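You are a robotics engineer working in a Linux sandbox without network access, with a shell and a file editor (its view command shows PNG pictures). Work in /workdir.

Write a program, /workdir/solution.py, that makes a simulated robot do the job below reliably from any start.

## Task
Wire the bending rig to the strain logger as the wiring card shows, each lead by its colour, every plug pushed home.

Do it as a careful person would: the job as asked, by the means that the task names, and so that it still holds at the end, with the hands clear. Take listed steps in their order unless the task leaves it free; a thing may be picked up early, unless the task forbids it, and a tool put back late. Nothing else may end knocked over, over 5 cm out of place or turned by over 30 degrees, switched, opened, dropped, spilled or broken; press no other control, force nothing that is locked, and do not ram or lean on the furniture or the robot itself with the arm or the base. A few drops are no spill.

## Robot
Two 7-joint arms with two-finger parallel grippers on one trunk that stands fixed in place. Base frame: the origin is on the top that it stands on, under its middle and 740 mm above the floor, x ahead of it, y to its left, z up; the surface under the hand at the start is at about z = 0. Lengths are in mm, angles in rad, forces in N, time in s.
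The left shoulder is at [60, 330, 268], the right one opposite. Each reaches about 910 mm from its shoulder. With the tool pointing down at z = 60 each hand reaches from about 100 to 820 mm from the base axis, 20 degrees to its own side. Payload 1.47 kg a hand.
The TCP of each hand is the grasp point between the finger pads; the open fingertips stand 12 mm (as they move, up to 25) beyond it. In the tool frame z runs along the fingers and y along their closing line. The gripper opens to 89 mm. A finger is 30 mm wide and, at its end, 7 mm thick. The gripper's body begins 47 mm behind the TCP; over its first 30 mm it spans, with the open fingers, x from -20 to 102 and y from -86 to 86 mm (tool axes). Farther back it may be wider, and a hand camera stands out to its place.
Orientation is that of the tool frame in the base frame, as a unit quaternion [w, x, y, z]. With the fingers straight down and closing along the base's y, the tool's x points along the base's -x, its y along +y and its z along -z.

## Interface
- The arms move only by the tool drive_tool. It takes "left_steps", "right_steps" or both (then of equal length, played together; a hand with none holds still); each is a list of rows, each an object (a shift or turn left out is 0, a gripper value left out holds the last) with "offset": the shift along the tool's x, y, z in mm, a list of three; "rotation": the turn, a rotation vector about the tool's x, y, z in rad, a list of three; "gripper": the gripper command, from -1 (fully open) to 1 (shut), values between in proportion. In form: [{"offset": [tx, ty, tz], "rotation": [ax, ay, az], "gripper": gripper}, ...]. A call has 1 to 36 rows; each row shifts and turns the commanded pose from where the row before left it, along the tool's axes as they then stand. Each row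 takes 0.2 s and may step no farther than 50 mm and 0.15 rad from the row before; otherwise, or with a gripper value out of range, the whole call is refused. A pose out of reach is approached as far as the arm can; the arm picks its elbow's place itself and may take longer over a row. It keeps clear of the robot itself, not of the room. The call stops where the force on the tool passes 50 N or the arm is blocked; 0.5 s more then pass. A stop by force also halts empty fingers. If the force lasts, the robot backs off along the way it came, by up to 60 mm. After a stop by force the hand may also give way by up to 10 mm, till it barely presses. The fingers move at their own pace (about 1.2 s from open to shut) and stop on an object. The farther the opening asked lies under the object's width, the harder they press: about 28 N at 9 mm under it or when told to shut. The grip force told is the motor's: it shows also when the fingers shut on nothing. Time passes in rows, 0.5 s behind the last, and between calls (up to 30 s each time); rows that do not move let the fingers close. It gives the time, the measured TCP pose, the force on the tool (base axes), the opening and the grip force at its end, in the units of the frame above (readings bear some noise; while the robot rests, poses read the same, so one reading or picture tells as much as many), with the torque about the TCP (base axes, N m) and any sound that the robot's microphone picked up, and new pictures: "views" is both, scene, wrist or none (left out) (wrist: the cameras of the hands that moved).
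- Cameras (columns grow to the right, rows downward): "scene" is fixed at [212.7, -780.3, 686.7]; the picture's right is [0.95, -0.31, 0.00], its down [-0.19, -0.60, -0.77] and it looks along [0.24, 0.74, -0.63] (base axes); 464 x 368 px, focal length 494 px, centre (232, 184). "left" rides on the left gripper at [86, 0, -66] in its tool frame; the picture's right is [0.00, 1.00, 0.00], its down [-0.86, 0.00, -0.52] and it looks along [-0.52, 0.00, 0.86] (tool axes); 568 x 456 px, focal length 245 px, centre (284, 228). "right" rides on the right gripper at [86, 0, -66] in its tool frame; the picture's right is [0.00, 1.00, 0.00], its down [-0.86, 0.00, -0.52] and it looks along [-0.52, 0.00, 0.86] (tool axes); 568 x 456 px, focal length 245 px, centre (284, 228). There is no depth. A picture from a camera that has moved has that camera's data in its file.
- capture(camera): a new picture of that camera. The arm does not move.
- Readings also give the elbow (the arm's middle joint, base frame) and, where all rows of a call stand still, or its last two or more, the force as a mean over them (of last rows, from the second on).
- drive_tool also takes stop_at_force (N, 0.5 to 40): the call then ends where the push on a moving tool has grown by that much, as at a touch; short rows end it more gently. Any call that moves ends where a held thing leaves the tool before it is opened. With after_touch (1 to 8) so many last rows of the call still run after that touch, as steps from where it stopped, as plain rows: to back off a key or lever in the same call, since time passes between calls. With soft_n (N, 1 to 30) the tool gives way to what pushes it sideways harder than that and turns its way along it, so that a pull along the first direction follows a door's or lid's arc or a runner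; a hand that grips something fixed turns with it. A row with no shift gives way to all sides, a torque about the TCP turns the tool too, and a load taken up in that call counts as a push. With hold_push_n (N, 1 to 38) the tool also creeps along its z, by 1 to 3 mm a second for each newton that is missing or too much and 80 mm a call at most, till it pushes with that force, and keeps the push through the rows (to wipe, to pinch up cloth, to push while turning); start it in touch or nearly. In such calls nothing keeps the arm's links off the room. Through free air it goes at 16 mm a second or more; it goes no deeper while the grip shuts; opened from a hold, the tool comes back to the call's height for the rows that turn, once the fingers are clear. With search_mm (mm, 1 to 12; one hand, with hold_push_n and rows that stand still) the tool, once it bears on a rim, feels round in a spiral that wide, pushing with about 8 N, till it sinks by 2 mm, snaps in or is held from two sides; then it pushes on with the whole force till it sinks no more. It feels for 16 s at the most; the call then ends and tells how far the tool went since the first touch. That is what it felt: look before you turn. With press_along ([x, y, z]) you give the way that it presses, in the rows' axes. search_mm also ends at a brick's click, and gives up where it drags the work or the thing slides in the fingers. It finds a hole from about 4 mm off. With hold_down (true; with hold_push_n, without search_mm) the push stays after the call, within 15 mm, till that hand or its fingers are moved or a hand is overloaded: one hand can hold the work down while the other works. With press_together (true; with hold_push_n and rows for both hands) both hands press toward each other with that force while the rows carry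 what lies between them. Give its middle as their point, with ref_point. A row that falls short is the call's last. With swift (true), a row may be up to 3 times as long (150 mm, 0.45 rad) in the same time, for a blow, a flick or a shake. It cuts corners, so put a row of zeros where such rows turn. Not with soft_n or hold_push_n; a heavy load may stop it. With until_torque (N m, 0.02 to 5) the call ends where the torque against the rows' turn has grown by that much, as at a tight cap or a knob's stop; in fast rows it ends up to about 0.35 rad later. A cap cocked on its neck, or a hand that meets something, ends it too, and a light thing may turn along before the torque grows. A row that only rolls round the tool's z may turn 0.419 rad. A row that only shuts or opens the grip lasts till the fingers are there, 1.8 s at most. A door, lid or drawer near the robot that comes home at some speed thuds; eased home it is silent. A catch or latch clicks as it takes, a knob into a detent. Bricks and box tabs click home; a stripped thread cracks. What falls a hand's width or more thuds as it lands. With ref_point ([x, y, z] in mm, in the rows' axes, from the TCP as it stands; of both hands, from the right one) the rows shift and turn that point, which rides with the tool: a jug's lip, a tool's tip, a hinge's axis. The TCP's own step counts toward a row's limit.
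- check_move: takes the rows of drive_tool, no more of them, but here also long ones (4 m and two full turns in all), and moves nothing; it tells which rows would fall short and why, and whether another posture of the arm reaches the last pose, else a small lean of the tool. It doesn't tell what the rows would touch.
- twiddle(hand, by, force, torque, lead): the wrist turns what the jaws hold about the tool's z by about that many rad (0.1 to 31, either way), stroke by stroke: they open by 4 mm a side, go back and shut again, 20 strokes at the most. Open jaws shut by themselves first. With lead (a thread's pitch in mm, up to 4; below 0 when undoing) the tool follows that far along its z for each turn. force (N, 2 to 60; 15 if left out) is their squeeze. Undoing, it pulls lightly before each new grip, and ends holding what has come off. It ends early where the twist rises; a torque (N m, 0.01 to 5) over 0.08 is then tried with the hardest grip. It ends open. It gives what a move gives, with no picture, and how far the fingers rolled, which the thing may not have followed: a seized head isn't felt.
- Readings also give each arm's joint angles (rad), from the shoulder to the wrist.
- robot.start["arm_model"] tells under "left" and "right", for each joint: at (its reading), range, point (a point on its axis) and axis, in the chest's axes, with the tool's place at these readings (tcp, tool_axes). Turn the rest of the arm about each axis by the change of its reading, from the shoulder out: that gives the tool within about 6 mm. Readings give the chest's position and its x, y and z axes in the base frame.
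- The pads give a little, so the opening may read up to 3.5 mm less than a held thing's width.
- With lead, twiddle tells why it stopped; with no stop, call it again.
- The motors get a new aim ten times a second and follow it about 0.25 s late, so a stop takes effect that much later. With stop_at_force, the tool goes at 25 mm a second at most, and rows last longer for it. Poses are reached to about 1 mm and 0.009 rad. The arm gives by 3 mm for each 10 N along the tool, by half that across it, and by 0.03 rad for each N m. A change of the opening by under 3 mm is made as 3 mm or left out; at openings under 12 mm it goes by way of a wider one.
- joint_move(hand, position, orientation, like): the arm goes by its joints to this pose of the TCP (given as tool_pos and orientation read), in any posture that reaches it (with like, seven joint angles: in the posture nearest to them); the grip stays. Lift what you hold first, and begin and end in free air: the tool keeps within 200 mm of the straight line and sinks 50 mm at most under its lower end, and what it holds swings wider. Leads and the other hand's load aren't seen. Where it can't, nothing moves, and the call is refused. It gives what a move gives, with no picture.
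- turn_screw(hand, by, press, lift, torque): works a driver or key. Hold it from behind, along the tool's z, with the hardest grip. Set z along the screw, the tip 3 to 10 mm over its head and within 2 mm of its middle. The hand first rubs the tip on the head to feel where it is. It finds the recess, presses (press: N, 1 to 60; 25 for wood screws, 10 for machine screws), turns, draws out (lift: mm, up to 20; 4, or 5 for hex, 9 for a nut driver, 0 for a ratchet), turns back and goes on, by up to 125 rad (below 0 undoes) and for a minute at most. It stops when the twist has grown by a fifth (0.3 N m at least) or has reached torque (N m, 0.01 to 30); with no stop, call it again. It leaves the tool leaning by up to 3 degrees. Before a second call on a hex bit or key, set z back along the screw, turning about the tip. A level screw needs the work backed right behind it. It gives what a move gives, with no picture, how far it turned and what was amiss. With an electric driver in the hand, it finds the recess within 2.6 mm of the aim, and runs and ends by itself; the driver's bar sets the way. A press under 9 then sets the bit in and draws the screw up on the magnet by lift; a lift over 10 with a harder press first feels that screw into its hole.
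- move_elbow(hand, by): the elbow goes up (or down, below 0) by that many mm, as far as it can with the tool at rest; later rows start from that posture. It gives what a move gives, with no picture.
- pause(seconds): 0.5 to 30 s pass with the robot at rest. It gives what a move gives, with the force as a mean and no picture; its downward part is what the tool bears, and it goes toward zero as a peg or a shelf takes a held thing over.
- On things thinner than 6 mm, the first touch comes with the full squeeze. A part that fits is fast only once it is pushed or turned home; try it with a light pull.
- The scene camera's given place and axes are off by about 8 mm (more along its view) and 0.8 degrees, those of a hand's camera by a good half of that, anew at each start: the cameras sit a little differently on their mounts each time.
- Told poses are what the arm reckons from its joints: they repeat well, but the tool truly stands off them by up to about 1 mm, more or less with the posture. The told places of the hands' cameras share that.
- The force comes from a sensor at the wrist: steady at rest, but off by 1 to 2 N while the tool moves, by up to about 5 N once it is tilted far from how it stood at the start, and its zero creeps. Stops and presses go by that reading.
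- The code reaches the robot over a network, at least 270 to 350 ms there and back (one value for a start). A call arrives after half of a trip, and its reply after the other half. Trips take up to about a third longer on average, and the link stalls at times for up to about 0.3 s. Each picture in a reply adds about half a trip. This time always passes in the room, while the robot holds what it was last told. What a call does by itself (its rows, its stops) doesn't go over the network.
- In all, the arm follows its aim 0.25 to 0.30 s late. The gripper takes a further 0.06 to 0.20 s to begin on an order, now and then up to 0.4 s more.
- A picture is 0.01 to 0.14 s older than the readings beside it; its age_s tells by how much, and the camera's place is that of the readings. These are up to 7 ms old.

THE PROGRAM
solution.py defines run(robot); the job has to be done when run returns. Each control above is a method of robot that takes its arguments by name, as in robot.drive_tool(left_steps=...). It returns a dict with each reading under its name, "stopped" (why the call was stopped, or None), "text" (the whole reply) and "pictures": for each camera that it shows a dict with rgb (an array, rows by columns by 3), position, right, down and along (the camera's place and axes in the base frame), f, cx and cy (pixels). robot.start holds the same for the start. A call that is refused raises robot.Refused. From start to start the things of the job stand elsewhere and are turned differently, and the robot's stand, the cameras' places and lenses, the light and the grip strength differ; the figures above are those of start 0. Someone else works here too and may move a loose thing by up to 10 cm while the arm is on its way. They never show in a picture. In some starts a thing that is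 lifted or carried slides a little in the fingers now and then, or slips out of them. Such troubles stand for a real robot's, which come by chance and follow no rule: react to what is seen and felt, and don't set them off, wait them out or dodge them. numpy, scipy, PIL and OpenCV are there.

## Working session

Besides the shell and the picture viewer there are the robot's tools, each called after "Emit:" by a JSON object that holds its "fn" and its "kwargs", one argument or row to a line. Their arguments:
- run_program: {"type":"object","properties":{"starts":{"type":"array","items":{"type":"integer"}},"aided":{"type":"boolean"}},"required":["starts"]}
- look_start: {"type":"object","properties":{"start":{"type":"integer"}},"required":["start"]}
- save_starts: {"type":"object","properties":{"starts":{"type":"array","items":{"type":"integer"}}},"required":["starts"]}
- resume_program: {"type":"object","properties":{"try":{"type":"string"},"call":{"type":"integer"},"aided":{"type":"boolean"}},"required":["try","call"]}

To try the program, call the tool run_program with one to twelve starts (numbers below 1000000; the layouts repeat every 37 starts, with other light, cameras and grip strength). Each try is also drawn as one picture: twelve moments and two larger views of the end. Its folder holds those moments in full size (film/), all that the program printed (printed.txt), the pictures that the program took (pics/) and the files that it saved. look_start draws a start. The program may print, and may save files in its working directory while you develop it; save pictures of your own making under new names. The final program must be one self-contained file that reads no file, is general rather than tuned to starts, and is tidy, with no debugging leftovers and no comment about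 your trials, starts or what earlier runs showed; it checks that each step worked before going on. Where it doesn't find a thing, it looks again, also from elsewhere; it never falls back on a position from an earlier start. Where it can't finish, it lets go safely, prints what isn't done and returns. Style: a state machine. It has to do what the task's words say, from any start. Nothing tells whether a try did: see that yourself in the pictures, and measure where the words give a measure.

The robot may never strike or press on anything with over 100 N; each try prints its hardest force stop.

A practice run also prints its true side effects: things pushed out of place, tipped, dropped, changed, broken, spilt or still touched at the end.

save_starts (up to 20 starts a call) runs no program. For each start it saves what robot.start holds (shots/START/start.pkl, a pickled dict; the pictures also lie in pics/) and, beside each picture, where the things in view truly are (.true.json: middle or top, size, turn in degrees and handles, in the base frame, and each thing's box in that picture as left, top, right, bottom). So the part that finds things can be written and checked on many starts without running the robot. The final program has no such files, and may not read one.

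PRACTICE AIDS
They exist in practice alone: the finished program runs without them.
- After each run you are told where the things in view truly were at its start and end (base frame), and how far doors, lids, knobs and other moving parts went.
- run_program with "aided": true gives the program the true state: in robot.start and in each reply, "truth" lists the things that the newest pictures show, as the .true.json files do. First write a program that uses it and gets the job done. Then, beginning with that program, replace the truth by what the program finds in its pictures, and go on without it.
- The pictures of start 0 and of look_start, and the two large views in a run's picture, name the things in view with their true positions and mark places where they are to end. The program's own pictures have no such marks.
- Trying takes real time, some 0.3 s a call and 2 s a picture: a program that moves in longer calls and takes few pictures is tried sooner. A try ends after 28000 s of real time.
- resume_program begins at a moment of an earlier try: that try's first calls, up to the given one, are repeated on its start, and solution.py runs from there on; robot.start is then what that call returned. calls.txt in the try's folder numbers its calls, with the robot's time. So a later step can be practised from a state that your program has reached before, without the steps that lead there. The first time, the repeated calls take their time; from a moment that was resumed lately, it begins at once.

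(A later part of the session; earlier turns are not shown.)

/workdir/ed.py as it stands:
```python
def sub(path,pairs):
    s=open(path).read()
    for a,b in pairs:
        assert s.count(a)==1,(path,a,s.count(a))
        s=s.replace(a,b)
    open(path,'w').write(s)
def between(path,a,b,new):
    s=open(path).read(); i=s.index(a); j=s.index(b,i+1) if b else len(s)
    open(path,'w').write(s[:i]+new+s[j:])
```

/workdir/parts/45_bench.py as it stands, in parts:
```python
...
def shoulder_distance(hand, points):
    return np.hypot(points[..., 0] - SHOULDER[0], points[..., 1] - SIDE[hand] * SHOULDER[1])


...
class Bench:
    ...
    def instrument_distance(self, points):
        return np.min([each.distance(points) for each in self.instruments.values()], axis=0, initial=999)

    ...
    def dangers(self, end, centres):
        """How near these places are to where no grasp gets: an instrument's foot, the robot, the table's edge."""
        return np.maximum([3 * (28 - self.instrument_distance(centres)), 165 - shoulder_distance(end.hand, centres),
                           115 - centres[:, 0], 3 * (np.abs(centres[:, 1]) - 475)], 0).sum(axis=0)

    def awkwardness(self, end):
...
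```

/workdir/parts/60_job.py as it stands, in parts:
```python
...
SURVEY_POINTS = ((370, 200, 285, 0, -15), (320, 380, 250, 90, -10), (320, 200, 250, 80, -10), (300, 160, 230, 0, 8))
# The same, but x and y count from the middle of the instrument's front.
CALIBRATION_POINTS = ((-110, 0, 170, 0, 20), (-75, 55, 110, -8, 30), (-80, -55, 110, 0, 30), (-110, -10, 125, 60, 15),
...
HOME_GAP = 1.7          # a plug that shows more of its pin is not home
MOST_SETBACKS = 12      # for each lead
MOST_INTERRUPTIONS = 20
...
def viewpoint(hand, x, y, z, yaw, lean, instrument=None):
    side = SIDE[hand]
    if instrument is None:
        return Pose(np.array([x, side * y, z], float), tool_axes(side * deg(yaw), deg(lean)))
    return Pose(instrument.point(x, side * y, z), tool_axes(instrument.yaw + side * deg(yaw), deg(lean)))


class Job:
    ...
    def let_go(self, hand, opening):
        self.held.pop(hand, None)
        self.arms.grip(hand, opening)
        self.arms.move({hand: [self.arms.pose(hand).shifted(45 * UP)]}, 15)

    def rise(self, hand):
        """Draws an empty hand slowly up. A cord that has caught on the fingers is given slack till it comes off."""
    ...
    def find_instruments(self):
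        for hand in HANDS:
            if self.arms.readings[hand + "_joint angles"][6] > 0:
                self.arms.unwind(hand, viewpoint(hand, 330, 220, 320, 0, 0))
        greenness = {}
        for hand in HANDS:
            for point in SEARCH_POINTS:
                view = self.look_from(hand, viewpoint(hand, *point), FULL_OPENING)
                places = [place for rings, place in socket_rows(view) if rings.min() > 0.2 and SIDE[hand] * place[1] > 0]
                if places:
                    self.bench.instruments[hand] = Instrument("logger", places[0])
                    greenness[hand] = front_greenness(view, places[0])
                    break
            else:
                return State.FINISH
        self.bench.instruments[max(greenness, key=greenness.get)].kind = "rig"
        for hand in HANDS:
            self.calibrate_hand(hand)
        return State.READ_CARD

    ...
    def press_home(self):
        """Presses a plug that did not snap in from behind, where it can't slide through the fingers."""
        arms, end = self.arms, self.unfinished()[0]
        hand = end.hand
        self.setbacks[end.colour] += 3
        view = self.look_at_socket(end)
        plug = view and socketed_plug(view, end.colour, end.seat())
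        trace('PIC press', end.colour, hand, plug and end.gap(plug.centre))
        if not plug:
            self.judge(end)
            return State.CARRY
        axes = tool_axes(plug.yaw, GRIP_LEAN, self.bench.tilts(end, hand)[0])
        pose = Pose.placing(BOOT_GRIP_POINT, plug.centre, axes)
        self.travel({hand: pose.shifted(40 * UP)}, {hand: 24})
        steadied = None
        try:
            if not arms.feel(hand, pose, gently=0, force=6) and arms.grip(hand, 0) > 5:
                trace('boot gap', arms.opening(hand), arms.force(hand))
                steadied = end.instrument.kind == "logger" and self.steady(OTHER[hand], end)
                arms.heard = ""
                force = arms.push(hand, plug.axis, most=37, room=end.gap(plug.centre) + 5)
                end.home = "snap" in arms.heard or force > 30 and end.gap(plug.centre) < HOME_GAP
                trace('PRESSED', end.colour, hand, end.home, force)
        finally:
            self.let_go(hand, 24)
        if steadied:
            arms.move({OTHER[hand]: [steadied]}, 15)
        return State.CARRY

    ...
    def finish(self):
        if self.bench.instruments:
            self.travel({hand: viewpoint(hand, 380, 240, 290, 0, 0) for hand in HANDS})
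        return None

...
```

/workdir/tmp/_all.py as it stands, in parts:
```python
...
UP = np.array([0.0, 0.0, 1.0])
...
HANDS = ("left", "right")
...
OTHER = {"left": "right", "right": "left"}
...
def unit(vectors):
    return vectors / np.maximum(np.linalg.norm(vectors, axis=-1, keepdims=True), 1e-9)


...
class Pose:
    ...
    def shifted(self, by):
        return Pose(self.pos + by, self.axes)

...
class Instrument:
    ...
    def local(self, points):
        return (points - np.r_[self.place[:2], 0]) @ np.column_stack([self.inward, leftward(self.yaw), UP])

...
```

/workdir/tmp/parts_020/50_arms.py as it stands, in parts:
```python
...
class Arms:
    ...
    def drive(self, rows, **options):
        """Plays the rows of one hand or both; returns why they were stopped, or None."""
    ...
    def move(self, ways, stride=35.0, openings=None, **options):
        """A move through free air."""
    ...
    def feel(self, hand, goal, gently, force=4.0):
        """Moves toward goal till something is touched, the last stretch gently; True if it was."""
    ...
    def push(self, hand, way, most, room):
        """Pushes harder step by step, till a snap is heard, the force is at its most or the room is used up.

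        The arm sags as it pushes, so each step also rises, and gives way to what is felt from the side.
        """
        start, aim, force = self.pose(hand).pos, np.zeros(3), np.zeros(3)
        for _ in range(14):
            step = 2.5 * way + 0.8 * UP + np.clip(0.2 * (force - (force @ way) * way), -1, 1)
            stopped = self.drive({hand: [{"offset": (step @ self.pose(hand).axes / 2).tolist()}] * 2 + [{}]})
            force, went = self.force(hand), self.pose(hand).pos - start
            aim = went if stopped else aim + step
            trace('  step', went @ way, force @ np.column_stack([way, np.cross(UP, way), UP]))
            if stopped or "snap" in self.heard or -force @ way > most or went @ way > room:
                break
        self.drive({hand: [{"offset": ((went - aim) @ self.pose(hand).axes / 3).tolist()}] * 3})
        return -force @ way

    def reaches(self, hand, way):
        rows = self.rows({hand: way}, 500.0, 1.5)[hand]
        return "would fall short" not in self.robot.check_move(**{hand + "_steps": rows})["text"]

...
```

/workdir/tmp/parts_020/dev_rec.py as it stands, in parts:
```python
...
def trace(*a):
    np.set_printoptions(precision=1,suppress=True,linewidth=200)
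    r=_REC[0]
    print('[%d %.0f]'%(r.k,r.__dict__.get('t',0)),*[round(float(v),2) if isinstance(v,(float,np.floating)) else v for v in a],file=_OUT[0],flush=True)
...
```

```bash
cd /workdir && cat parts/10_geometry.py; cat parts/30_plugs.py
```

```text
import itertools
from collections import Counter
from dataclasses import dataclass, replace
from enum import Enum, auto
from functools import cached_property, lru_cache

import cv2
import numpy as np
from scipy.optimize import least_squares
from scipy.spatial.transform import Rotation

# Lengths are in mm, forces in N and angles in rad; deg() marks the exceptions.
deg = np.radians
UP = np.array([0.0, 0.0, 1.0])
FLAT = np.array([1.0, 1.0, 0.0])
HANDS = ("left", "right")
SIDE = {"left": 1.0, "right": -1.0}
OTHER = {"left": "right", "right": "left"}

SHOULDER = (60.0, 330.0)
FOOT_RADIUS = 72.0      # of the column under each shoulder
FINGERTIP = 25.2        # from the TCP to the tips of the nearly shut fingers
FULL_OPENING = 89.0

SOCKETS = 6             # in one level row on the front of each instrument
SOCKET_PITCH = 44.0
SOCKET_HEIGHT = 40.0
LABEL_HEIGHT = 57.0
RING_RADIUS = 7.0
HOLE_RADIUS = 2.5

PLUG_RADIUS = 7.0       # a plug, measured from the middle of its barrel
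BARREL_END = 15.2
PIN_TIP = 28.3
BOOT_END = 25.5
CORD_RADIUS = 2.0
CORD_LENGTH = 470.0
LEAD_LENGTH = 530.0     # from the middle of one plug to that of the other

LOGGER_HEIGHT = 111.0
# Solid blocks of the instruments: (depth from, depth to, half width, height).
BLOCKS = {
    "rig": ((0, 115, 146, 69), (30, 90, 140, 118), (29, 115, 18, 183)),
    "logger": ((0, 122, 151, LOGGER_HEIGHT),),
}


# ---------------------------------------------------------------- geometry

def heading(yaw):
    return np.stack([np.cos(yaw), np.sin(yaw), np.zeros_like(yaw)], axis=-1)


def leftward(yaw):
    return heading(yaw + np.pi / 2)


def wrap(angle):
    return (angle + np.pi) % (2 * np.pi) - np.pi


def turn(vector):
    return Rotation.from_rotvec(vector).as_matrix()


def unit(vectors):
    return vectors / np.maximum(np.linalg.norm(vectors, axis=-1, keepdims=True), 1e-9)


def tool_axes(yaw, lean=0.0, tilt=0.0):
    """Fingers down and hand camera looking toward yaw; lean swings the fingertips that way, tilt to the right."""
    z = np.sin(lean) * heading(yaw) - np.cos(lean) * UP
    y = leftward(yaw)
    return turn(-tilt * heading(yaw)) @ np.column_stack([np.cross(y, z), y, z])


@dataclass
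class Pose:
    """A pose of the tool in the base frame."""
    pos: np.ndarray
    axes: np.ndarray

    @staticmethod
    def placing(tool_point, target, axes):
        return Pose(np.asarray(target, float) - axes @ tool_point, axes)

    def to_base(self, points):
        return np.asarray(points) @ self.axes.T + self.pos

    def to_tool(self, points):
        return (np.asarray(points) - self.pos) @ self.axes

    def shifted(self, by):
        return Pose(self.pos + by, self.axes)

    def at_height(self, z):
        return Pose(np.array([self.pos[0], self.pos[1], z]), self.axes)

    @property
    def yaw(self):
        return np.arctan2(-self.axes[0, 1], self.axes[1, 1])

    def steps_to(self, goal, stride, swing=0.14, fewest=1):
        """Evenly spaced poses on the straight way to goal, which is the last of them."""
        rotation = Rotation.from_matrix(self.axes.T @ goal.axes).as_rotvec()
        shift = goal.pos - self.pos
        count = int(np.ceil(max(np.linalg.norm(shift) / stride, np.linalg.norm(rotation) / swing, fewest)))
        return [Pose(self.pos + shift * k / count, self.axes @ turn(rotation * k / count))
                for k in range(1, count + 1)]


@dataclass(eq=False)
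class Instrument:
    """The rig or the logger: the middle of its front and the way that plugs go in."""
    kind: str
    place: np.ndarray           # x, y, yaw
    labels: np.ndarray = None   # pictures of the print over the sockets

    @property
    def yaw(self):
        return self.place[2]

    @property
    def inward(self):
        return heading(self.yaw)

    def point(self, depth, left, height):
        depth, left, height = (np.asarray(v, float)[..., None] for v in (depth, left, height))
        return np.r_[self.place[:2], 0] + depth * self.inward + left * leftward(self.yaw) + height * UP

    @staticmethod
    def socket_offset(index):
        return ((SOCKETS - 1) / 2 - np.asarray(index)) * SOCKET_PITCH

    def socket(self, index):
        """Sockets count from the left, as one faces the front."""
        return self.point(0, self.socket_offset(index), SOCKET_HEIGHT)

    def local(self, points):
        return (points - np.r_[self.place[:2], 0]) @ np.column_stack([self.inward, leftward(self.yaw), UP])

    def corners(self):
        return [np.array([self.point(*c) for c in itertools.product((near, far), (-half, half), (0, top))])
                for near, far, half, top in BLOCKS[self.kind]]

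    def distance(self, points):
        q = self.local(points)
        return np.min([block_distance(q, (near, -half, -50), (far, half, top))
                       for near, far, half, top in BLOCKS[self.kind]], axis=0)


def block_distance(points, low, high):
    """Signed distance from an axis-aligned block."""
    beyond = np.maximum(np.asarray(low) - points, points - np.asarray(high))
    return np.linalg.norm(np.maximum(beyond, 0), axis=-1) + np.minimum(beyond.max(axis=-1), 0)


def gripper_blocks(opening):
    """The hand as (low, high) blocks in the tool frame: fingers, linkage, body, camera."""
    half = opening / 2
    drawn_back = 13.0 * (max(opening - 25, 0) / (FULL_OPENING - 25)) ** 2
    width = 55 + 0.35 * opening
    blocks = []
    for reach, thickness, start, end in ((15.2, 7, 17, FINGERTIP), (16, 14.3, -15, 17),
                                         (16, 20, -23, -15), (16, 29, -36, -23)):
        for inner in (half, -half - thickness):
            blocks.append(((-reach, inner, start - drawn_back), (reach, inner + thickness, end - drawn_back)))
    return blocks + [((-17, -width, -47), (17, width, -35)), ((-25, -width, -77), (25, width, -47)),
                     ((-42, -width, -260), (42, width, -77)), ((42, -22, -115), (104, 22, -50))]


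@lru_cache(maxsize=None)
def gripper_surface(opening):
    """Points all over the hand's blocks, in the tool frame."""
    faces = []
    for low, high in gripper_blocks(opening):
        ticks = [np.linspace(a, b, int((b - a) / 9) + 2) for a, b in zip(low, high)]
        points = np.stack(np.meshgrid(*ticks), axis=-1).reshape(-1, 3)
        faces.append(points[((points == low) | (points == high)).any(axis=1)])
    return np.concatenate(faces)


# ---------------------------------------------------------------- plugs and cords

HUES = {"red": (-25, 10.5), "orange": (10.5, 34), "yellow": (34, 85), "green": (110, 175), "blue": (195, 255)}
COLOURS = (*HUES, "white")
CORD_STRIDE = 6.0       # between the points of a traced cord


def colour_maps(rgb):
    """For each lead colour a picture in which that colour stands out bright."""
    rgb = blur(rgb, 0.5) + 3
    level = rgb.mean(axis=2)
    light = 0.45 * np.log(level + 10) - 0.2 * np.log(285 - level)
    tint = rgb / level[..., None]
    greyish = (np.ptp(tint, axis=2) < 0.3) & (level > 60) & (level < 235)
    if greyish.any():
        rgb = rgb / np.median(tint[greyish], axis=0)
    hue = (cv2.cvtColor(rgb / 255, cv2.COLOR_RGB2HSV)[..., 0] + 60) % 360 - 60
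    strength = np.ptp(rgb, axis=2) / (rgb.max(axis=2) + 40)
    maps = {colour: strength * ((hue > low) & (hue <= high)) for colour, (low, high) in HUES.items()}
    plain = cv2.erode(((strength < 0.13) & (level > 50)).astype(np.float32), disc(1))
    filling = (blur(light * plain, 4) + 1e-3 * light) / (blur(plain, 4) + 1e-3)
    return {**maps, "white": np.where(plain > 0, light, np.minimum(filling, light + 0.25) - 0.02)}


@dataclass
class Plug:
    """The middle of a plug's barrel and the way that its pin points."""
    centre: np.ndarray
    axis: np.ndarray
    score: float = 0.0

    @property
    def yaw(self):
        return np.arctan2(self.axis[1], self.axis[0])

    def along(self, distance):
        return self.centre + np.multiply.outer(distance, self.axis)

    def distance(self, points):
        along = (points - self.centre) @ self.axis
        radial = np.linalg.norm(points - self.along(along), axis=-1)
        q = np.stack([along, radial], axis=-1)
        return np.minimum(block_distance(q, (-BARREL_END, -99), (BARREL_END, PLUG_RADIUS)),
                          block_distance(q, (-BOOT_END, -99), (PIN_TIP, 3)))

    def corners(self):
        across = leftward(self.yaw)
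        return np.array([self.along(a) + b * across + c * np.cross(self.axis, across)
                         for a, b, c in itertools.product((-BOOT_END, BARREL_END), (-8, 8), (-8, 8))])


def outline_probes(step):
    """Pairs of points just in and outside a plug's outline, four pairs for each of its parts.

    A point is (along the axis, sideways, bulge of a rim).
    """
    flank = np.array([2.0, 5.5, 9.0, 12.5])
    parts = [[((end * a, side * (PLUG_RADIUS - step), 0), (end * a, side * (PLUG_RADIUS + step), 0)) for a in flank]
             for end in (1, -1) for side in (1, -1)]
    for end, sideways in ((1, (-4.6, -3.2, 3.2, 4.6)), (-1, (-5.9, -5.2, 5.2, 5.9))):
        parts.append([tuple((end * (BARREL_END + out * 1.3 * step), s, end * np.sqrt(PLUG_RADIUS ** 2 - s * s))
                            for out in (-1, 1)) for s in sideways])
    parts.append([((a, side * 2, 0), (a, side * 14, 0)) for a in (-8, 8) for side in (1, -1)])
    parts.append([((a, 0, -2), (a - 3, side * 8, -2)) for a in (-20, -23) for side in (1, -1)])
    parts.append([((a, 0, 0), (a, side * 5.5, 0)) for a in (-31, -37) for side in (1, -1)])
    return np.array(parts)


def plug_evidence(view, colour, centres, axes, step):
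    """How clearly each part of the outline shows (-1 to 1), for many supposed plugs at once."""
    sight = unit(centres - view.pos)
    sideways = unit(np.cross(axes, sight))
    bulge = np.cross(axes, sideways) * np.sign(np.sum(axes * sight, axis=1, keepdims=True))
    probes = outline_probes(step)
    points = centres[:, None] + probes.reshape(-1, 3) @ np.stack([axes, sideways, bulge], axis=1)
    pixels = view.project(points).reshape(len(centres), *probes.shape[:3], 2)
    values = read_pixels(view.colours[colour], pixels)
    rise = (values[..., 0] - values[..., 1]) * view.within(pixels).all(axis=-1)
    return (rise / (np.abs(rise) + 0.08)).mean(axis=2)


def outline_merit(view, colour, centres, axes, step=None):
    """The mean evidence, in which the weakest parts count double."""
    parts = plug_evidence(view, colour, centres, axes, step or 1.2 * max(view.grain(centres[0]), 1))
    return np.sort(parts, axis=1) @ np.array([2, 2, 2, 1, 1, 1, 1, 1, 1]) / 12


def climb(merit, start, steps, rounds):
    """Pattern search for the highest merit, which is asked of many trial vectors at once."""
    best, steps = np.asarray(start, float), np.asarray(steps, float)
    moves = np.array(list(itertools.product((0, -1, 1), repeat=len(best))))
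    for _ in range(rounds):
        merits = merit(best + moves * steps)
        if merits.argmax() == 0:
            steps = steps / 2
        else:
            best = best + moves[merits.argmax()] * steps
    return best, merits.max()


def follow_cord(view, colour, plug, length):
    """Points along the cord that leaves a lying plug, and how clearly it shows at each."""
    bends = deg([0, -7, 7, -15, 15])
    ways = plug.along(np.array([[-BOOT_END]]))
    shown, yaws, totals = np.zeros((1, 0)), np.array([plug.yaw + np.pi]), np.zeros(1)
    for count in range(int(length / CORD_STRIDE)):
        parent = np.repeat(np.arange(len(ways)), len(bends))
        bend = np.tile(bends, len(ways))
        yaws = yaws[parent] + bend
        points = ways[parent, -1] + CORD_STRIDE * heading(yaws)
        points[:, 2] = max(PLUG_RADIUS - 0.5 * count, CORD_RADIUS + 1)
        sideways = unit(np.cross(heading(yaws), points - view.pos)) * (CORD_RADIUS + 1.5 * view.grain(points[0]))
        pixels = view.project(points[:, None] + sideways[:, None] * np.array([[0], [1], [-1]]))
        values = read_pixels(view.colours[colour], pixels)
        ridge = np.maximum(values[:, 0] - values[:, 1:].max(axis=1), 0)
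        ridge = np.where(view.within(pixels).all(axis=1), ridge / (ridge + 0.05), 0.3)
        totals = totals[parent] + ridge - 1.5 * bend ** 2
        keep = np.argsort(-totals)[:40]
        ways = np.concatenate([ways[parent], points[:, None]], axis=1)[keep]
        shown = np.column_stack([shown[parent], ridge])[keep]
        yaws, totals = yaws[keep], totals[keep]
    return ways[0, 1:], shown[0]


def pin_evidence(view, plug):
    """How clearly a thin line, bright or dark, continues the barrel (0 to 1)."""
    sideways = unit(np.cross(plug.axis, plug.centre - view.pos))
    step = 1.2 + view.grain(plug.centre)
    across = np.add.outer([-0.8, 0, 0.8], [0, step, -step])
    points = plug.along(np.arange(20.0, 28.0))[:, None, None] + across[..., None] * sideways
    values = np.log(view.sample(view.rgb, points).mean(axis=-1) + 20)
    rises = values[..., :1] - values[..., 1:]
    line = np.maximum(np.maximum(rises.min(axis=2), -rises.max(axis=2)).max(axis=1), 0)
    return (line / (line + 0.08)).mean()


def lying_plugs(view, colour, solids, middle, reach):
    """Plugs of one colour that lie within reach of middle, the clearest first."""
    x, y = np.meshgrid(np.arange(max(middle[0] - reach, 40), min(middle[0] + reach, 640), 2.0),
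                       np.arange(middle[1] - reach, middle[1] + reach, 2.0))
    grid = np.dstack([x, y, np.full_like(x, PLUG_RADIUS)])
    free = view.sample(view.unhidden * ~view.cover(solids, 1), grid) > 0.99
    free &= np.hypot(x - SHOULDER[0], np.abs(y) - SHOULDER[1]) > FOOT_RADIUS
    flat = view.sample(view.colours[colour], grid)
    if colour == "white":
        slopes = np.array(np.gradient(blur(flat, 0.6))) * cv2.erode(free.astype(np.uint8), disc(2))
        slopes /= np.hypot(*slopes) + 0.03
        blobs = -blur(np.gradient(slopes[0], axis=0) + np.gradient(slopes[1], axis=1), 2.0)
        rows, cols = peaks(blobs * free, 3, 0.02, 50)
    else:
        rows, cols = peaks(blur(cv2.morphologyEx(flat, cv2.MORPH_OPEN, disc(2)) * free, 2.0) * free, 5, 0.06, 8)

    def merit(trials, step=None):
        centres = np.column_stack([trials[:, :2], np.full(len(trials), PLUG_RADIUS)])
        return outline_merit(view, colour, centres, heading(trials[:, 2]), step)

    offsets = np.array([[*(along * heading(yaw) + side * leftward(yaw))[:2], yaw]
                        for yaw in np.arange(30) * deg(12) for along in (-10, -5, 0, 5, 10) for side in (-1.5, 1.5)])
    rough = []
    for spot in grid[rows, cols]:
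        trials = offsets + [*spot[:2], 0]
        merits = merit(trials, 2.5)
        rough.append((merits.max(), trials[merits.argmax()]))
    found = []
    for _, start in sorted(rough, key=lambda entry: -entry[0])[:7]:
        for flip in (0, np.pi):
            best, outline = climb(merit, start + [0, 0, flip], (1.5, 1.5, deg(5)), 12)
            if outline > 0.15:
                plug = Plug(np.r_[best[:2], PLUG_RADIUS], heading(best[2]))
                cord = follow_cord(view, colour, plug, 60)[1].mean()
                plug.score = min(0.55 * outline + 0.3 * cord + 0.15 * pin_evidence(view, plug), outline + 0.1 * cord)
                found.append(plug)
    return distinct(sorted(found, key=lambda plug: -plug.score))


def distinct(plugs):
    kept = []
    for plug in plugs:
        if all(np.linalg.norm(plug.centre - other.centre) > 25 for other in kept):
            kept.append(plug)
    return kept


def rim_merit(view, centres, axes, step=0.8):
    """How well edges in the picture match the rims of barrel and boot, for supposed plugs seen from behind."""
    top, flanks = np.linspace(-75, 75, 16), np.r_[np.linspace(95, 135, 8), np.linspace(-135, -95, 8)]
    angles = deg([top, top, flanks, top, top])[..., None]
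    stations = np.array([BARREL_END, -BARREL_END, -BARREL_END, -BARREL_END, -BOOT_END])[:, None, None]
    radii = np.array([7, 6.9, 6.35, 4.6, 3])[:, None, None]
    centres, axes = centres[:, None, None], axes[..., None, None, :]
    sideways = unit(np.cross(axes, centres - view.pos))
    facing = np.cross(axes, sideways)
    rim, onward = (view.project(centres + stations * axes + radii * (np.sin(a) * sideways + np.cos(a) * facing))
                   for a in (angles, angles + 0.01))
    normal = unit(onward - rim)[..., ::-1] * [step, -step]
    edge = np.linalg.norm(read_pixels(view.logs, rim + normal) - read_pixels(view.logs, rim - normal), axis=-1)
    return (edge / (edge + 0.3)).mean(axis=2) @ [0.3, 0.2, 0.25, 0.12, 0.13]


def plug_colour(view, plug):
    """The colour of a plug, from the well-lit ends of its barrel and boot."""
    points = plug.along(np.array([-25.0, -23.0, 11.0, 13.0])) + np.outer([2, 2, 6, 6], UP)
    shares = {colour: view.sample(view.colours[colour], points).mean() for colour in HUES}
    return max(shares, key=shares.get) if max(shares.values()) > 0.13 else "white"


def socketed_plug(view, colour, seat):
    """The plug in a socket, which stands out from its seat if it is not home; None if there is none."""
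    gaps, aside = (grid.ravel() for grid in np.meshgrid(np.arange(-3, 12, 0.25), np.arange(-1.5, 2, 0.5)))
    centres = seat.along(-gaps) + np.outer(aside, leftward(seat.yaw))
    centre = centres[rim_merit(view, centres, seat.axis).argmax()]
    score = plug_evidence(view, colour, centre[None], seat.axis[None], 1.2)[0, :8].mean()
    return Plug(centre, seat.axis, score) if score > 0.3 else None


def held_plug(view, expected):
    """The plug between the fingers, in the tool frame; it may have slid or tipped since it was taken."""
    def placed(trials):
        pitch = trials[..., 3]
        return trials[..., :3], np.stack([-np.cos(pitch), 0 * pitch, np.sin(pitch)], axis=-1)

    def merit(trials, step=0.8):
        centres, axes = placed(trials)
        strain = np.log1p(((trials - start) / [1.5, 1, 1.5, deg(4)]) ** 2).sum(axis=1)
        return rim_merit(view, view.tool.to_base(centres), axes @ view.tool.axes.T, step) - 0.012 * strain

    start = np.r_[expected.centre, np.arcsin(expected.axis[2])]
    trials = start + list(itertools.product(np.arange(-15, 16, 1.5), [0], range(-6, 6), deg(range(-15, 25, 3))))
    rough = trials[np.argsort(-merit(trials, 1.2))[:8]]
    best, score = max((climb(merit, trial, (0.7, 0.4, 0.5, deg(2)), 25) for trial in rough), key=lambda fit: fit[1])
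    return Plug(*placed(best), score)
```

```bash
cd /workdir && cat psim.py; cat t_foul.py; cat summ.py; cat lg.sh
```

```text
# planner-only simulation on made-up layouts.  psim.py N [verbose seeds...]
import os; os.environ['OMP_NUM_THREADS']=os.environ['OPENBLAS_NUM_THREADS']='1'
from dset import *
from rod import Rod
from top import COL,canvas,px
from scipy.spatial import cKDTree
import collections
W={'green':(0,1),'red':(1,0),'yellow':(2,3),'blue':(3,2),'white':(4,5),'orange':(5,4)}
T=pickle.load(open('tmp/layouts.pkl','rb'))
def known(s):
    r=sorted(glob.glob('runs/0[12][09]_start%d/cal.pkl'%s))
    if not r: return None
    leads={}
    for t in T[s]:
        if 'lead' in t['name']:
            a,b=np.array(t['corners'][0]),np.array(t['corners'][2]); leads[t['name'].split()[0]]=(a,b)
    return insts(r[-1][:-8]),leads
def layout(seed):
    if seed<27 and known(seed): return known(seed)
    g=np.random.default_rng(seed)
    while True:
        d=np.array([g.choice([g.uniform(-30,25),g.uniform(-105,-30)]),g.uniform(-100,100)])
        I=[S.Instrument(k,np.r_[np.array([458,y])+d+g.normal(0,[17,6]),np.radians(g.normal(0,5))]) for k,y in(('rig',158),('logger',-160))]
        if I[0].distance(I[1].point([0,60,120],151,30)).min()<2: continue
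        leads={}
        for c,x in (('yellow',402),('white',370),('green',335),('blue',300),('orange',245),('red',210)):
            for _ in range(200):
                m=np.r_[x+d[0]*(1 if x>250 else .7)+g.normal(0,28),d[1]+g.uniform(-125,125),7]; u=S.heading(np.radians(90+g.normal(0,7)))
                P=m+np.outer(np.linspace(-293,293,60),u)
                if min(i.distance(P).min() for i in I)<24 or min(S.shoulder_distance(h,P).min() for h in S.HANDS)<88 or P[:,0].min()<90: continue
                if all(S.level_distance(P,np.linspace(a-.1*(b-a),b+.1*(b-a),60)).min()>17 for a,b in leads.values()): leads[c]=(m-240*u,m+240*u); break
        if len(leads)==6: return I,leads
class R: Refused=KeyError
class Sim(S.Job):
    def __init__(s,seed):
        r=R(); r.start={}; super().__init__(r); s.g=np.random.default_rng(seed); I,leads=layout(seed); b=s.bench; s.I=I; s.seed=seed
        b.instruments=dict(zip(S.HANDS,I)); b.ends=[S.End(c,b.instruments[h],k,h) for c in W for h,k in zip(S.HANDS,W[c])]
        s.rods={c:Rod(*sorted(leads[c],key=lambda p:-p[1]),s.g) for c in W}; s.done={}; s.c=collections.Counter(); s.frames=[]
        b.other_leads=s.other; b.views=[None]; S.follow_cord=s.follow
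    def plug(s,c,j):
        P=s.rods[c].pts(); a,b=(P[1],P[0]) if j==0 else (P[-2],P[-1]); return S.Plug(np.r_[a,7],S.unit(np.r_[b-a,0]),.8)
    def dense(s,P,step=2):
        d=np.r_[0,np.cumsum(np.linalg.norm(np.diff(P,axis=0),axis=1))]; t=np.arange(0,d[-1],step); return np.array([np.interp(t,d,x) for x in P.T]).T
    def follow(s,view,colour,plug,length):
        P=s.rods[colour].pts()
        if np.linalg.norm(P[0]-plug.centre[:2])>100: P=P[::-1]
        P=s.dense(P[1:],6)[5:5+int(length/6)]; return np.c_[P,np.full(len(P),3)],np.ones(len(P))*.8
    def other(s,colour,points):
        a,b=s.trees[colour]; return (a.query(points,distance_upper_bound=7)[0]<5.5)|(b.query(points,distance_upper_bound=10)[0]<9)
    def survey(s):
        cords={c:s.done[c] if c in s.done else np.c_[(P:=s.dense(s.rods[c].pts())),np.full(len(P),3)] for c in W}
        s.trees={c:(cKDTree(np.concatenate([cords[o] for o in W if o!=c])),cKDTree(np.concatenate([[[0,0,999]]]+[s.plug(o,j).along(np.arange(-12,13,4)) for o in W if o!=c and o not in s.done for j in (0,1)]))) for c in W}
        for e in s.open_ends(): e.plug=s.plug(e.colour,e.hand=='right')
        return S.State.CHOOSE if s.open_ends() else None
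    def inspect(s): return None
    def first_in_reach(s,gs): return next((g for g in gs[:8] if S.shoulder_distance(g.hand,g.pose.pos)>172),None)
    def frame(s,txt):
        if not V: return
        im=canvas(s.I,'%d %s'%(s.seed,txt))
        for c in W:
            P=s.done[c] if c in s.done else s.rods[c].pts()
            cv2.polylines(im,[np.array([px(p) for p in P])],False,COL[c],1)
            if c not in s.done:
                for a,b in (P[[0,2]],P[[-1,-3]]): cv2.line(im,px(a),px(b),COL[c],3)
        s.frames.append(im); return im
    def push(s,P):
        Q=np.c_[P,np.full(len(P),7)]; f=lambda q:np.minimum(s.bench.instrument_distance(q),np.minimum(*[S.shoulder_distance(h,q) for h in S.HANDS])-66)
        d=f(Q)
        for j in np.flatnonzero(d<4): yield j,S.unit(np.array([f(Q[j]+[1,0,0]),f(Q[j]+[0,1,0])])-d[j]),4-d[j]
    def arch_in(s,g):
        if not s.done: return 0
        q=g.pose.to_tool(np.concatenate(list(s.done.values()))); return int(((abs(q[:,0])<17)&(abs(q[:,1])<g.opening/2+2)).any())
    def shift(s):
        g=s.chosen[0]; s.count_shift(); mv=s.best_shift(g)[0]; s.c['shift']+=1; s.c[g.kind]+=1; s.c['dirtyshift']+=s.arch_in(g); s.c['late']+=bool(s.done)
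        im=s.frame('%s %s'%(s.awkward.colour,s.awkward.hand))
        if V: cv2.arrowedLine(im,px(g.spot),px(g.spot+mv),(255,0,255),1)
        s.rods[g.end.colour].drag(g.spot,mv+s.g.normal(0,2,3),s.push); return S.State.SURVEY
    def pick(s):
        c=s.colour; s.frame('pick '+c)
        if len(s.chosen)<2: s.c['single']+=1
        s.c['dirty']+=sum(s.arch_in(g) for g in s.chosen); s.c['costly']+=sum(g.cost>2.5 for g in s.chosen)
        if s.bench.seated(): s.c['under']+=int(S.level_distance(np.array([p.centre for p in s.bench.seated()]),s.dense(s.rods[c].pts())).min()<25)
        A=s.dense(s.bench.arch(c)); t=np.linspace(0,1,len(A)); A[:,:2]+=np.outer(np.sin(np.pi*t)**2,s.g.normal(0,9,2))+np.outer(np.sin(2*np.pi*t)*np.sin(np.pi*t),s.g.normal(0,6,2)); A[:,2]=4+36*np.clip(np.cos(np.pi*t)**2*1.15,0,1)
        s.done[c]=A
        for e in s.bench.lead(c): e.socketed=e.home=True; e.plug=None
        return S.State.SURVEY
    def go(s):
        st=S.State.SURVEY
        while st: st=getattr(s,st.name.lower())()
        s.c['undone']=6-len(s.done); s.frame('end'); return s.seed,+s.c
V=False
for kv in os.environ.get('P','').split(): setattr(S,'P_'+kv.split('=')[0],float(kv.split('=')[1]))
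def one(seed): return Sim(seed).go()
if __name__=='__main__':
    if sys.argv[1]=='v':
        from mont import mont
        V=True; F=[]
        if os.environ.get('T'): S.trace=lambda *a:print(*[round(float(v),1) if isinstance(v,float) else v for v in a])
        for a in sys.argv[2:]: j=Sim(int(a)); print(j.go()); F+=j.frames[-int(os.environ.get('E',99)):]
        mont(F[-int(os.environ.get('L',32)):],4,'tmp/m.png',1)
    else:
        import multiprocessing as mp
        Rs=mp.Pool(2).map(one,range(int(sys.argv[1])),1); tot=sum((c for _,c in Rs),collections.Counter()); print(dict(tot))
        for k in ('undone','single','dirty','costly','under','dirtyshift'): print(k,[s for s,c in Rs if c[k]])
        print('many',[(s,c['shift']) for s,c in Rs if c['shift']>13])
from dset import *
import os
from mont import mont
if not os.path.exists('tmp/held2.pkl') or len(sys.argv)>1:
    H=[]
    for run in sorted(glob.glob('runs/019_start*')+glob.glob('runs/0[2-9]?_start*')):
        if not os.path.exists(run+'/cal.pkl'): continue
        lines={int(l[1:].split()[0]):l for l in open(run+'/out.txt') if 'PIC held' in l}
        for v in views(run):
            if v['k'] in lines:
                m=re.search(r'held (\w+) .*seen \[(.*?)\] (\S+)',lines[v['k']]); p=np.radians(float(m[3])); w=v['view']; w.rgb=w.rgb.astype(np.uint8)
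                H.append((run[5:]+':%d'%v['k'],m[1],w,np.array(m[2].split(),float),np.array([-np.cos(p),0,np.sin(p)])))
    pickle.dump(H,open('tmp/held2.pkl','wb'))
H=pickle.load(open('tmp/held2.pkl','rb')); R=[]
for name,col,v,c,a in H:
    v.rgb=v.rgb.astype(np.float32); plug=S.Plug(v.tool.to_base(c),v.tool.axes@a); side=v.tool.axes[:,1]; up=-v.tool.axes[:,2]
    top=np.array([[plug.along(x)+y*side+np.sqrt(49-y*y)*up for x in np.linspace(-14,13,19)] for y in np.linspace(-5,5,9)])
    front=np.array([[plug.along(x)+y*side+5*up for x in np.linspace(15,28,14)] for y in np.linspace(-6,6,11)])
    r={}
    for h in S.HUES:
        if h!=col: r[h]=[(v.sample(v.colours[h],P)>.22).mean() for P in (top,front)]
    if col!='white':
        px=v.sample(v.rgb,top); r['white']=[((np.ptp(px,axis=-1)/(px.max(-1)+1)<.22)&(px.mean(-1)>1.3*np.median(px.mean(-1)))).mean(),0]
    im=v.rgb.astype(np.uint8)[...,::-1]; u=v.project(plug.centre).astype(int); im=cv2.resize(im[u[1]-55:u[1]+55,u[0]-45:u[0]+45],None,fx=2,fy=2); im=(255*(im/255)**.7).astype(np.uint8); cv2.putText(im,name.replace('_start','_'),(2,12),0,.45,(0,255,255))
    R.append((name,col,r,im)); v.__dict__.clear()
ims=[]
for h in S.COLOURS:
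    for j in (0,1):
        X=sorted([(round(r[h][j],2),n,c,i) for i,(n,c,r,im) in enumerate(R) if h in r],reverse=True)[:4]; print(h,j,[(float(x[0]),x[1].replace('_start','_'),x[2][0]) for x in X])
        ims+=[R[x[3]][3] for x in X[:2] if x[0]>0.02]
mont(ims,7,'tmp/m.png',1)
import sys,re,glob,collections
for r in sorted(glob.glob('runs/%s_start*'%sys.argv[1]),key=lambda s:int(s.split('start')[1])):
    L=open(r+'/out.txt').read().split('\n'); c=collections.Counter(); F=[]; last=0
    for l in L:
        m=re.search(r'STATE (\w+)',l)
        if m and m[1] in('SHIFT','PICK','PUT_DOWN','PRESS_HOME','INSPECT','SURVEY'): c[m[1][:5].lower()]+=1
        for k in('SNAG','LOST','REFUSED','judge','elbow','heard pop','thud','passed its limit','CRASH','left the tool','blocked','search False'):
            if k in l: c[k.split()[-1]]+=1
        m=re.search(r'step \S+ \[\s*(\S+)',l)
        if m: last=max(last,-float(m[1]))
        if 'INSERTED' in l: F.append('%d%s'%(last,'' if 'True' in l else '!')); last=0
    print(r[5:],[l for l in L if 'END real' in l][-1:],' '.join('%s=%d'%x for x in c.items()),'| F',' '.join(F))
#!/bin/bash
# lg.sh run from to [exclude regex]
awk -F'[][ ]' -v a=$2 -v b=$3 '$2>=a && $2<=b' runs/$1/out.txt | grep -v "PIC survey\|STATE\|  step\|heard snap\|\] fit \|${4:-XXXX}" | sed 's/the readings are from.*//; s/the commanded.*//; s/array//g; s/  */ /g' | cut -c1-${W:-170}
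```

```bash
cd /workdir && sed -n 1,110p parts/20_view.py
```

```text
# ---------------------------------------------------------------- pictures

class View:
    """A picture of a hand camera. mount is that camera's error: shift and turn in its own axes."""

    def __init__(self, picture, tool, opening, mount):
        self.rgb = np.asarray(picture["rgb"], np.float32)
        self.told_pos = np.asarray(picture["position"], float)
        self.told_axes = np.column_stack([picture[k] for k in ("right", "down", "along")])
        self.focal = picture["f"]
        self.centre = np.array([picture["cx"], picture["cy"]]) - 0.5
        self.tool, self.opening = tool, opening
        self.set_mount(mount)

    @cached_property
    def colours(self):
        return colour_maps(self.rgb)

    @cached_property
    def other_leads(self):
        """For each colour, 1 where the picture shows a lead of any other colour."""
        masks = {colour: self.colours[colour] > 0.17 for colour in HUES}
        masks["white"] = cv2.morphologyEx(self.colours["white"], cv2.MORPH_TOPHAT, disc(5)) > 0.11
        return {colour: np.any([masks[other] for other in COLOURS if other != colour], axis=0).astype(np.float32)
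                for colour in COLOURS}

    @cached_property
    def shade(self):
        return np.sqrt(self.rgb.mean(axis=2) + 4)

    @cached_property
    def logs(self):
        return blur(np.log(self.rgb + 15), 0.6)

    def set_mount(self, mount):
        self.pos = self.told_pos + self.told_axes @ mount[:3]
        self.axes = self.told_axes @ turn(mount[3:])

    def project(self, points):
        q = (points - self.pos) @ self.axes
        return q[..., :2] / np.maximum(q[..., 2:], 1.0) * self.focal + self.centre

    def grain(self, point):
        """The size of a pixel at that point."""
        return max((point - self.pos) @ self.axes[:, 2], 1.0) / self.focal

    def within(self, pixels):
        return ((pixels >= 0) & (pixels <= np.array(self.rgb.shape[1::-1]) - 1)).all(axis=-1)

    def ray(self, pixels):
        flat = (np.asarray(pixels, float) - self.centre) / self.focal
        return np.concatenate([flat, np.ones_like(flat[..., :1])], axis=-1) @ self.axes.T

    def sample(self, image, points):
        return read_pixels(image, self.project(points))

    def cover(self, solids, margin):
        """Mask of the pixels that convex solids, given by their corners, take up."""
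        mask = np.zeros(self.rgb.shape[:2], np.uint8)
        for corners in solids:
            depth = (corners - self.pos) @ self.axes[:, 2] - 8.0
            ahead, behind = np.flatnonzero(depth > 0), np.flatnonzero(depth <= 0)
            if len(ahead):
                cuts = [corners[i] + (corners[j] - corners[i]) * depth[i] / (depth[i] - depth[j])
                        for i in ahead for j in behind]
                outline = self.project(np.array([*corners[ahead], *cuts]))
                cv2.fillConvexPoly(mask, cv2.convexHull(np.round(outline).astype(np.int32)), 1)
        return cv2.dilate(mask, disc(margin)) > 0

    @cached_property
    def unhidden(self):
        """1 where the hand itself does not fill the picture."""
        solids = [self.tool.to_base(list(itertools.product(*zip(low, high))))
                  for low, high in gripper_blocks(self.opening)[:-2]]
        return (~self.cover(solids, 1)).astype(np.float32)


def disc(radius):
    return cv2.getStructuringElement(cv2.MORPH_ELLIPSE, (2 * radius + 1, 2 * radius + 1))


def blur(image, sigma):
    return cv2.GaussianBlur(image, (0, 0), sigma)


def read_pixels(image, pixels):
    """Bilinear samples, 0 outside the picture."""
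    shape = pixels.shape[:-1]
    grid = np.clip(pixels, -9, 9999).astype(np.float32).reshape(shape[0] if shape else 1, -1, 2)
    return cv2.remap(image, grid, None, cv2.INTER_LINEAR).reshape(shape + image.shape[2:])


def peaks(score, radius, floor, most):
    """Rows and columns of the highest local maxima, the best first."""
    rows, cols = np.nonzero((score >= cv2.dilate(score, disc(radius))) & (score > floor))
    order = np.argsort(-score[rows, cols])[:most]
    return rows[order], cols[order]


def summit(before, top, after):
    """Offset of a parabola's top from the middle one of three samples."""
    return 0.5 * (before - after) / min(before - 2 * top + after, -1e-9)


# ---------------------------------------------------------------- sockets

PATCH_GRAIN = 0.25
```

```bash
cd /workdir && cat > t_unload.py <<'E'
import pickle,glob,numpy as np,re
np.set_printoptions(precision=1,suppress=True,linewidth=200)
def load(r):
    f=open(r+'/log.pkl','rb'); L=[]
    while True:
        try: L.append(pickle.load(f))
        except Exception: return L
rows=[]
for r in sorted(glob.glob('runs/020_start*')):
    L=load(r)
    for l in open(r+'/out.txt'):
        if 'INSERTED' in l or 'PRESSED' in l:
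            k=int(l[1:].split()[0]); n,kw,rep=L[k]
            hs=[h for h in('left','right') if h+'_steps' in kw]
            if 'search_mm' in kw: continue
            h=hs[0]; off=sum(np.array(x.get('offset',[0,0,0])) for x in kw[h+'_steps'])
            p=L[k-1][2]
            rows.append((r[9:],k,l.split()[2][0],off,np.array(p[h+'_ft_force']),np.array(rep[h+'_ft_force']),np.array(rep[h+'_tool_pos'])-p[h+'_tool_pos'],bool(p['stopped']),bool(rep['stopped'])))
rows.sort(key=lambda x:-x[5][0])
for x in rows[:10]+rows[40:46]+rows[-6:]: print(*x)
print(len(rows), sum(x[-1] for x in rows))
E
python3 t_unload.py
```

```text
start2 312 I [10.1 -0.5  4.7] [-9.1 -5.2 -8.4] [7.1 4.4 5. ] [-3.2 -1.  -0.4] False False
start14 200 I [ 8.7 -0.1  4.1] [-14.9  -1.1  -1.4] [ 3.1 -0.8 -3.9] [ 1.3  0.1 -0.5] False False
start13 479 I [12.2  1.4  4.4] [-23.4  -3.1  -1.3] [ 2.7 -1.4 -4. ] [ 1.4  0.  -1.1] False False
start3 510 P [23.4  1.1  5.9] [-38.    8.7  -2.9] [ 2.5  1.  -0.1] [ 2.4 -0.2 -1.3] False False
start13 619 I [ 5.3 -0.2  0.8] [-10.3   0.9  -0.9] [ 1.6  1.6 -3.7] [-0.2  0.  -0.3] False False
start7 479 I [5.1 0.  1.8] [-7.5 -0.8  0. ] [ 1.4 -1.9 -4. ] [-0.2  0.1 -0.3] False False
start3 473 I [ 6.5 -0.1  2.8] [-11.   -1.5  -0.8] [ 1.2 -0.6 -3.7] [-0.3  0.  -0.4] False False
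start6 217 I [13.9  0.4  3.9] [-22.1   3.    1.2] [ 1.1  0.7 -2.8] [-0.3 -0.1 -0.9] False False
start6 204 I [11.7 -0.5  4.9] [-15.1  -3.1  -2.1] [ 0.3 -1.4 -0.8] [ 0.6  0.1 -0.6] False False
start6 460 P [ 7.3 -1.   2.5] [-12.6   2.8  -0.2] [0.2 0.5 0.1] [ 0.2  0.3 -0.5] False False
start7 295 I [6.1 0.3 2.8] [-10.3  -1.   -0.9] [-1.3 -0.4 -1.9] [-0.2  0.  -0.5] False False
start3 319 P [11.3 -1.7  3.6] [-19.6   4.5  -3.8] [-1.4  2.2  0.1] [-0.2  0.1 -0.5] False False
start3 672 I [12.4 -0.5  5.6] [-21.1  -1.   -0.3] [-1.4  0.2 -2.9] [-0.2  0.3 -0.8] False False
start9 432 I [14.1  1.6  3.7] [-25.6   0.3  -0.5] [-1.4  1.4 -2.2] [-0.5  0.2 -0.7] False False
start10 299 I [13.9  0.5  6.2] [-23.8   1.6   0.8] [-1.5  0.8 -2.2] [-0.1 -0.2 -0.8] False False
start10 554 I [10.3  1.6  4.3] [-14.4   2.4  -4.8] [-1.5  1.6 -2.7] [-0.6  0.4 -0.5] False False
start11 140 I [8.7 0.1 4.1] [-16.1  -0.4   0.5] [-4.1 -0.5  0.9] [-0.3  0.  -0.5] False False
start2 599 P [24.8 -0.9  9.5] [-39.5 -10.7   1.3] [-4.2  0.4  1.4] [-0.9 -0.1 -1.4] False False
start2 580 P [23.3 -0.8  8.9] [-38.1  -9.2   0.3] [-4.3  0.9  1.1] [-0.7 -0.3 -0.9] False False
start14 455 I [10.7  1.1  6.8] [-16.8   2.2  -3.6] [-4.6  0.1  2.1] [-0.6  0.1 -0.5] False False
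start3 749 P [24.9  3.7  5.4] [-38.4   6.3  -1.9] [-4.6  0.4 -1.2] [-0.9  0.6 -1.4] False False
start4 327 I [0. 0. 0.] [-11.2   1.8   0.2] [-16.2   2.    6.3] [-0.4  0.   0.1] True False
142 1
```

```bash
cd /workdir && cat > e1.py <<'E'
from ed import *
sub('parts/45_bench.py',[('''        """How near these places are to where no grasp gets: an instrument's foot, the robot, the table's edge."""
        return np.maximum([3 * (28 - self.instrument_distance(centres)), 165 - shoulder_distance(end.hand, centres),
                           115 - centres[:, 0], 3 * (np.abs(centres[:, 1]) - 475)], 0).sum(axis=0)
''','''        """How near these places are to an instrument's foot or side, the robot or the table's edge."""
        return np.maximum([3 * (28 - self.instrument_distance(centres)), 15 + end.instrument.local(centres)[:, 0],
                           165 - shoulder_distance(end.hand, centres), 115 - centres[:, 0],
                           3 * (np.abs(centres[:, 1]) - 475)], 0).sum(axis=0)
''')])
between('parts/50_arms.py','''        start, aim, force = self.pose(hand).pos''','''    def reaches''','''        start, force, slope = self.pose(hand).pos, np.zeros(3), way + 0.32 * UP
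        for _ in range(14):
            step = 2.5 * slope + np.clip(0.2 * (force - (force @ way) * way), -1, 1)
            stopped = self.drive({hand: [{"offset": (step @ self.pose(hand).axes / 2).tolist()}] * 2 + [{}]})
            force, went = self.force(hand), (self.pose(hand).pos - start) @ way
            trace('  step', went, force @ np.column_stack([way, np.cross(UP, way), UP]))
            if stopped or "snap" in self.heard or -force @ way > most or went > room:
                break
        ease = 0.45 * min(force @ way, 0) * slope
        self.drive({hand: [{"offset": (ease @ self.pose(hand).axes / 3).tolist()}] * 3})
        return -force @ way

    def withdraw(self, hand, goal):
        """Moves off whatever the hand was pressing on."""
        self.drive(self.rows({hand: [goal]}, 15.0))

''')
sub('parts/60_job.py',[('''        self.arms.move({hand: [self.arms.pose(hand).shifted(45 * UP)]}, 15)
''','''        self.arms.withdraw(hand, self.arms.pose(hand).shifted(45 * UP))
'''),('''            self.let_go(hand, 24)
        if steadied:
            arms.move({OTHER[hand]: [steadied]}, 15)
''','''            self.let_go(hand, 24)
            if steadied:
                arms.withdraw(OTHER[hand], steadied)
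'''),('MOST_SETBACKS = 12 ','MOST_SETBACKS = 20 '),
('''        for hand in HANDS:
            self.rise(hand)
        if self.interruptions''','''        for hand in HANDS:
            self.rise(hand)
            pose = self.arms.pose(hand)
            self.arms.feel(hand, pose.shifted(60 * unit(viewpoint(hand, *REST_POINT).pos - pose.pos)), gently=0)
        if self.interruptions'''),
('viewpoint(hand, 380, 240, 290, 0, 0)','viewpoint(hand, *REST_POINT)'),
('''# The same, but x and y''','''REST_POINT = (380, 240, 290, 0, 0)
# The same, but x and y'''),
])
E
python3 e1.py; sed -n '/def push/,/def reaches/p' parts/50_arms.py; cat ed.py; ./build.sh; time python3 psim.py 80
```

```text
    def push(self, hand, way, most, room):
        """Pushes harder step by step, till a snap is heard, the force is at its most or the room is used up.

        The arm sags as it pushes, so each step also rises, and gives way to what is felt from the side.
        """
        start, force, slope = self.pose(hand).pos, np.zeros(3), way + 0.32 * UP
        for _ in range(14):
            step = 2.5 * slope + np.clip(0.2 * (force - (force @ way) * way), -1, 1)
            stopped = self.drive({hand: [{"offset": (step @ self.pose(hand).axes / 2).tolist()}] * 2 + [{}]})
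            force, went = self.force(hand), (self.pose(hand).pos - start) @ way
            trace('  step', went, force @ np.column_stack([way, np.cross(UP, way), UP]))
            if stopped or "snap" in self.heard or -force @ way > most or went > room:
                break
        ease = 0.45 * min(force @ way, 0) * slope
        self.drive({hand: [{"offset": (ease @ self.pose(hand).axes / 3).tolist()}] * 3})
        return -force @ way

    def withdraw(self, hand, goal):
        """Moves off whatever the hand was pressing on."""
        self.drive(self.rows({hand: [goal]}, 15.0))

    def reaches(self, hand, way):
def sub(path,pairs):
    s=open(path).read()
    for a,b in pairs:
        assert s.count(a)==1,(path,a,s.count(a))
        s=s.replace(a,b)
    open(path,'w').write(s)
def between(path,a,b,new):
    s=open(path).read(); i=s.index(a); j=s.index(b,i+1) if b else len(s)
    open(path,'w').write(s[:i]+new+s[j:])
{'shift': 445, 'ends': 392, 'late': 312, 'cord': 53, 'under': 2, 'dirtyshift': 4, 'costly': np.int64(4), 'dirty': 1}
undone []
single []
dirty [77]
costly [41, 49, 60, 77]
under [5, 77]
dirtyshift [39, 43, 57, 60]
many []
real	3m58.848s
user	7m28.697s
sys	0m5.422s
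```

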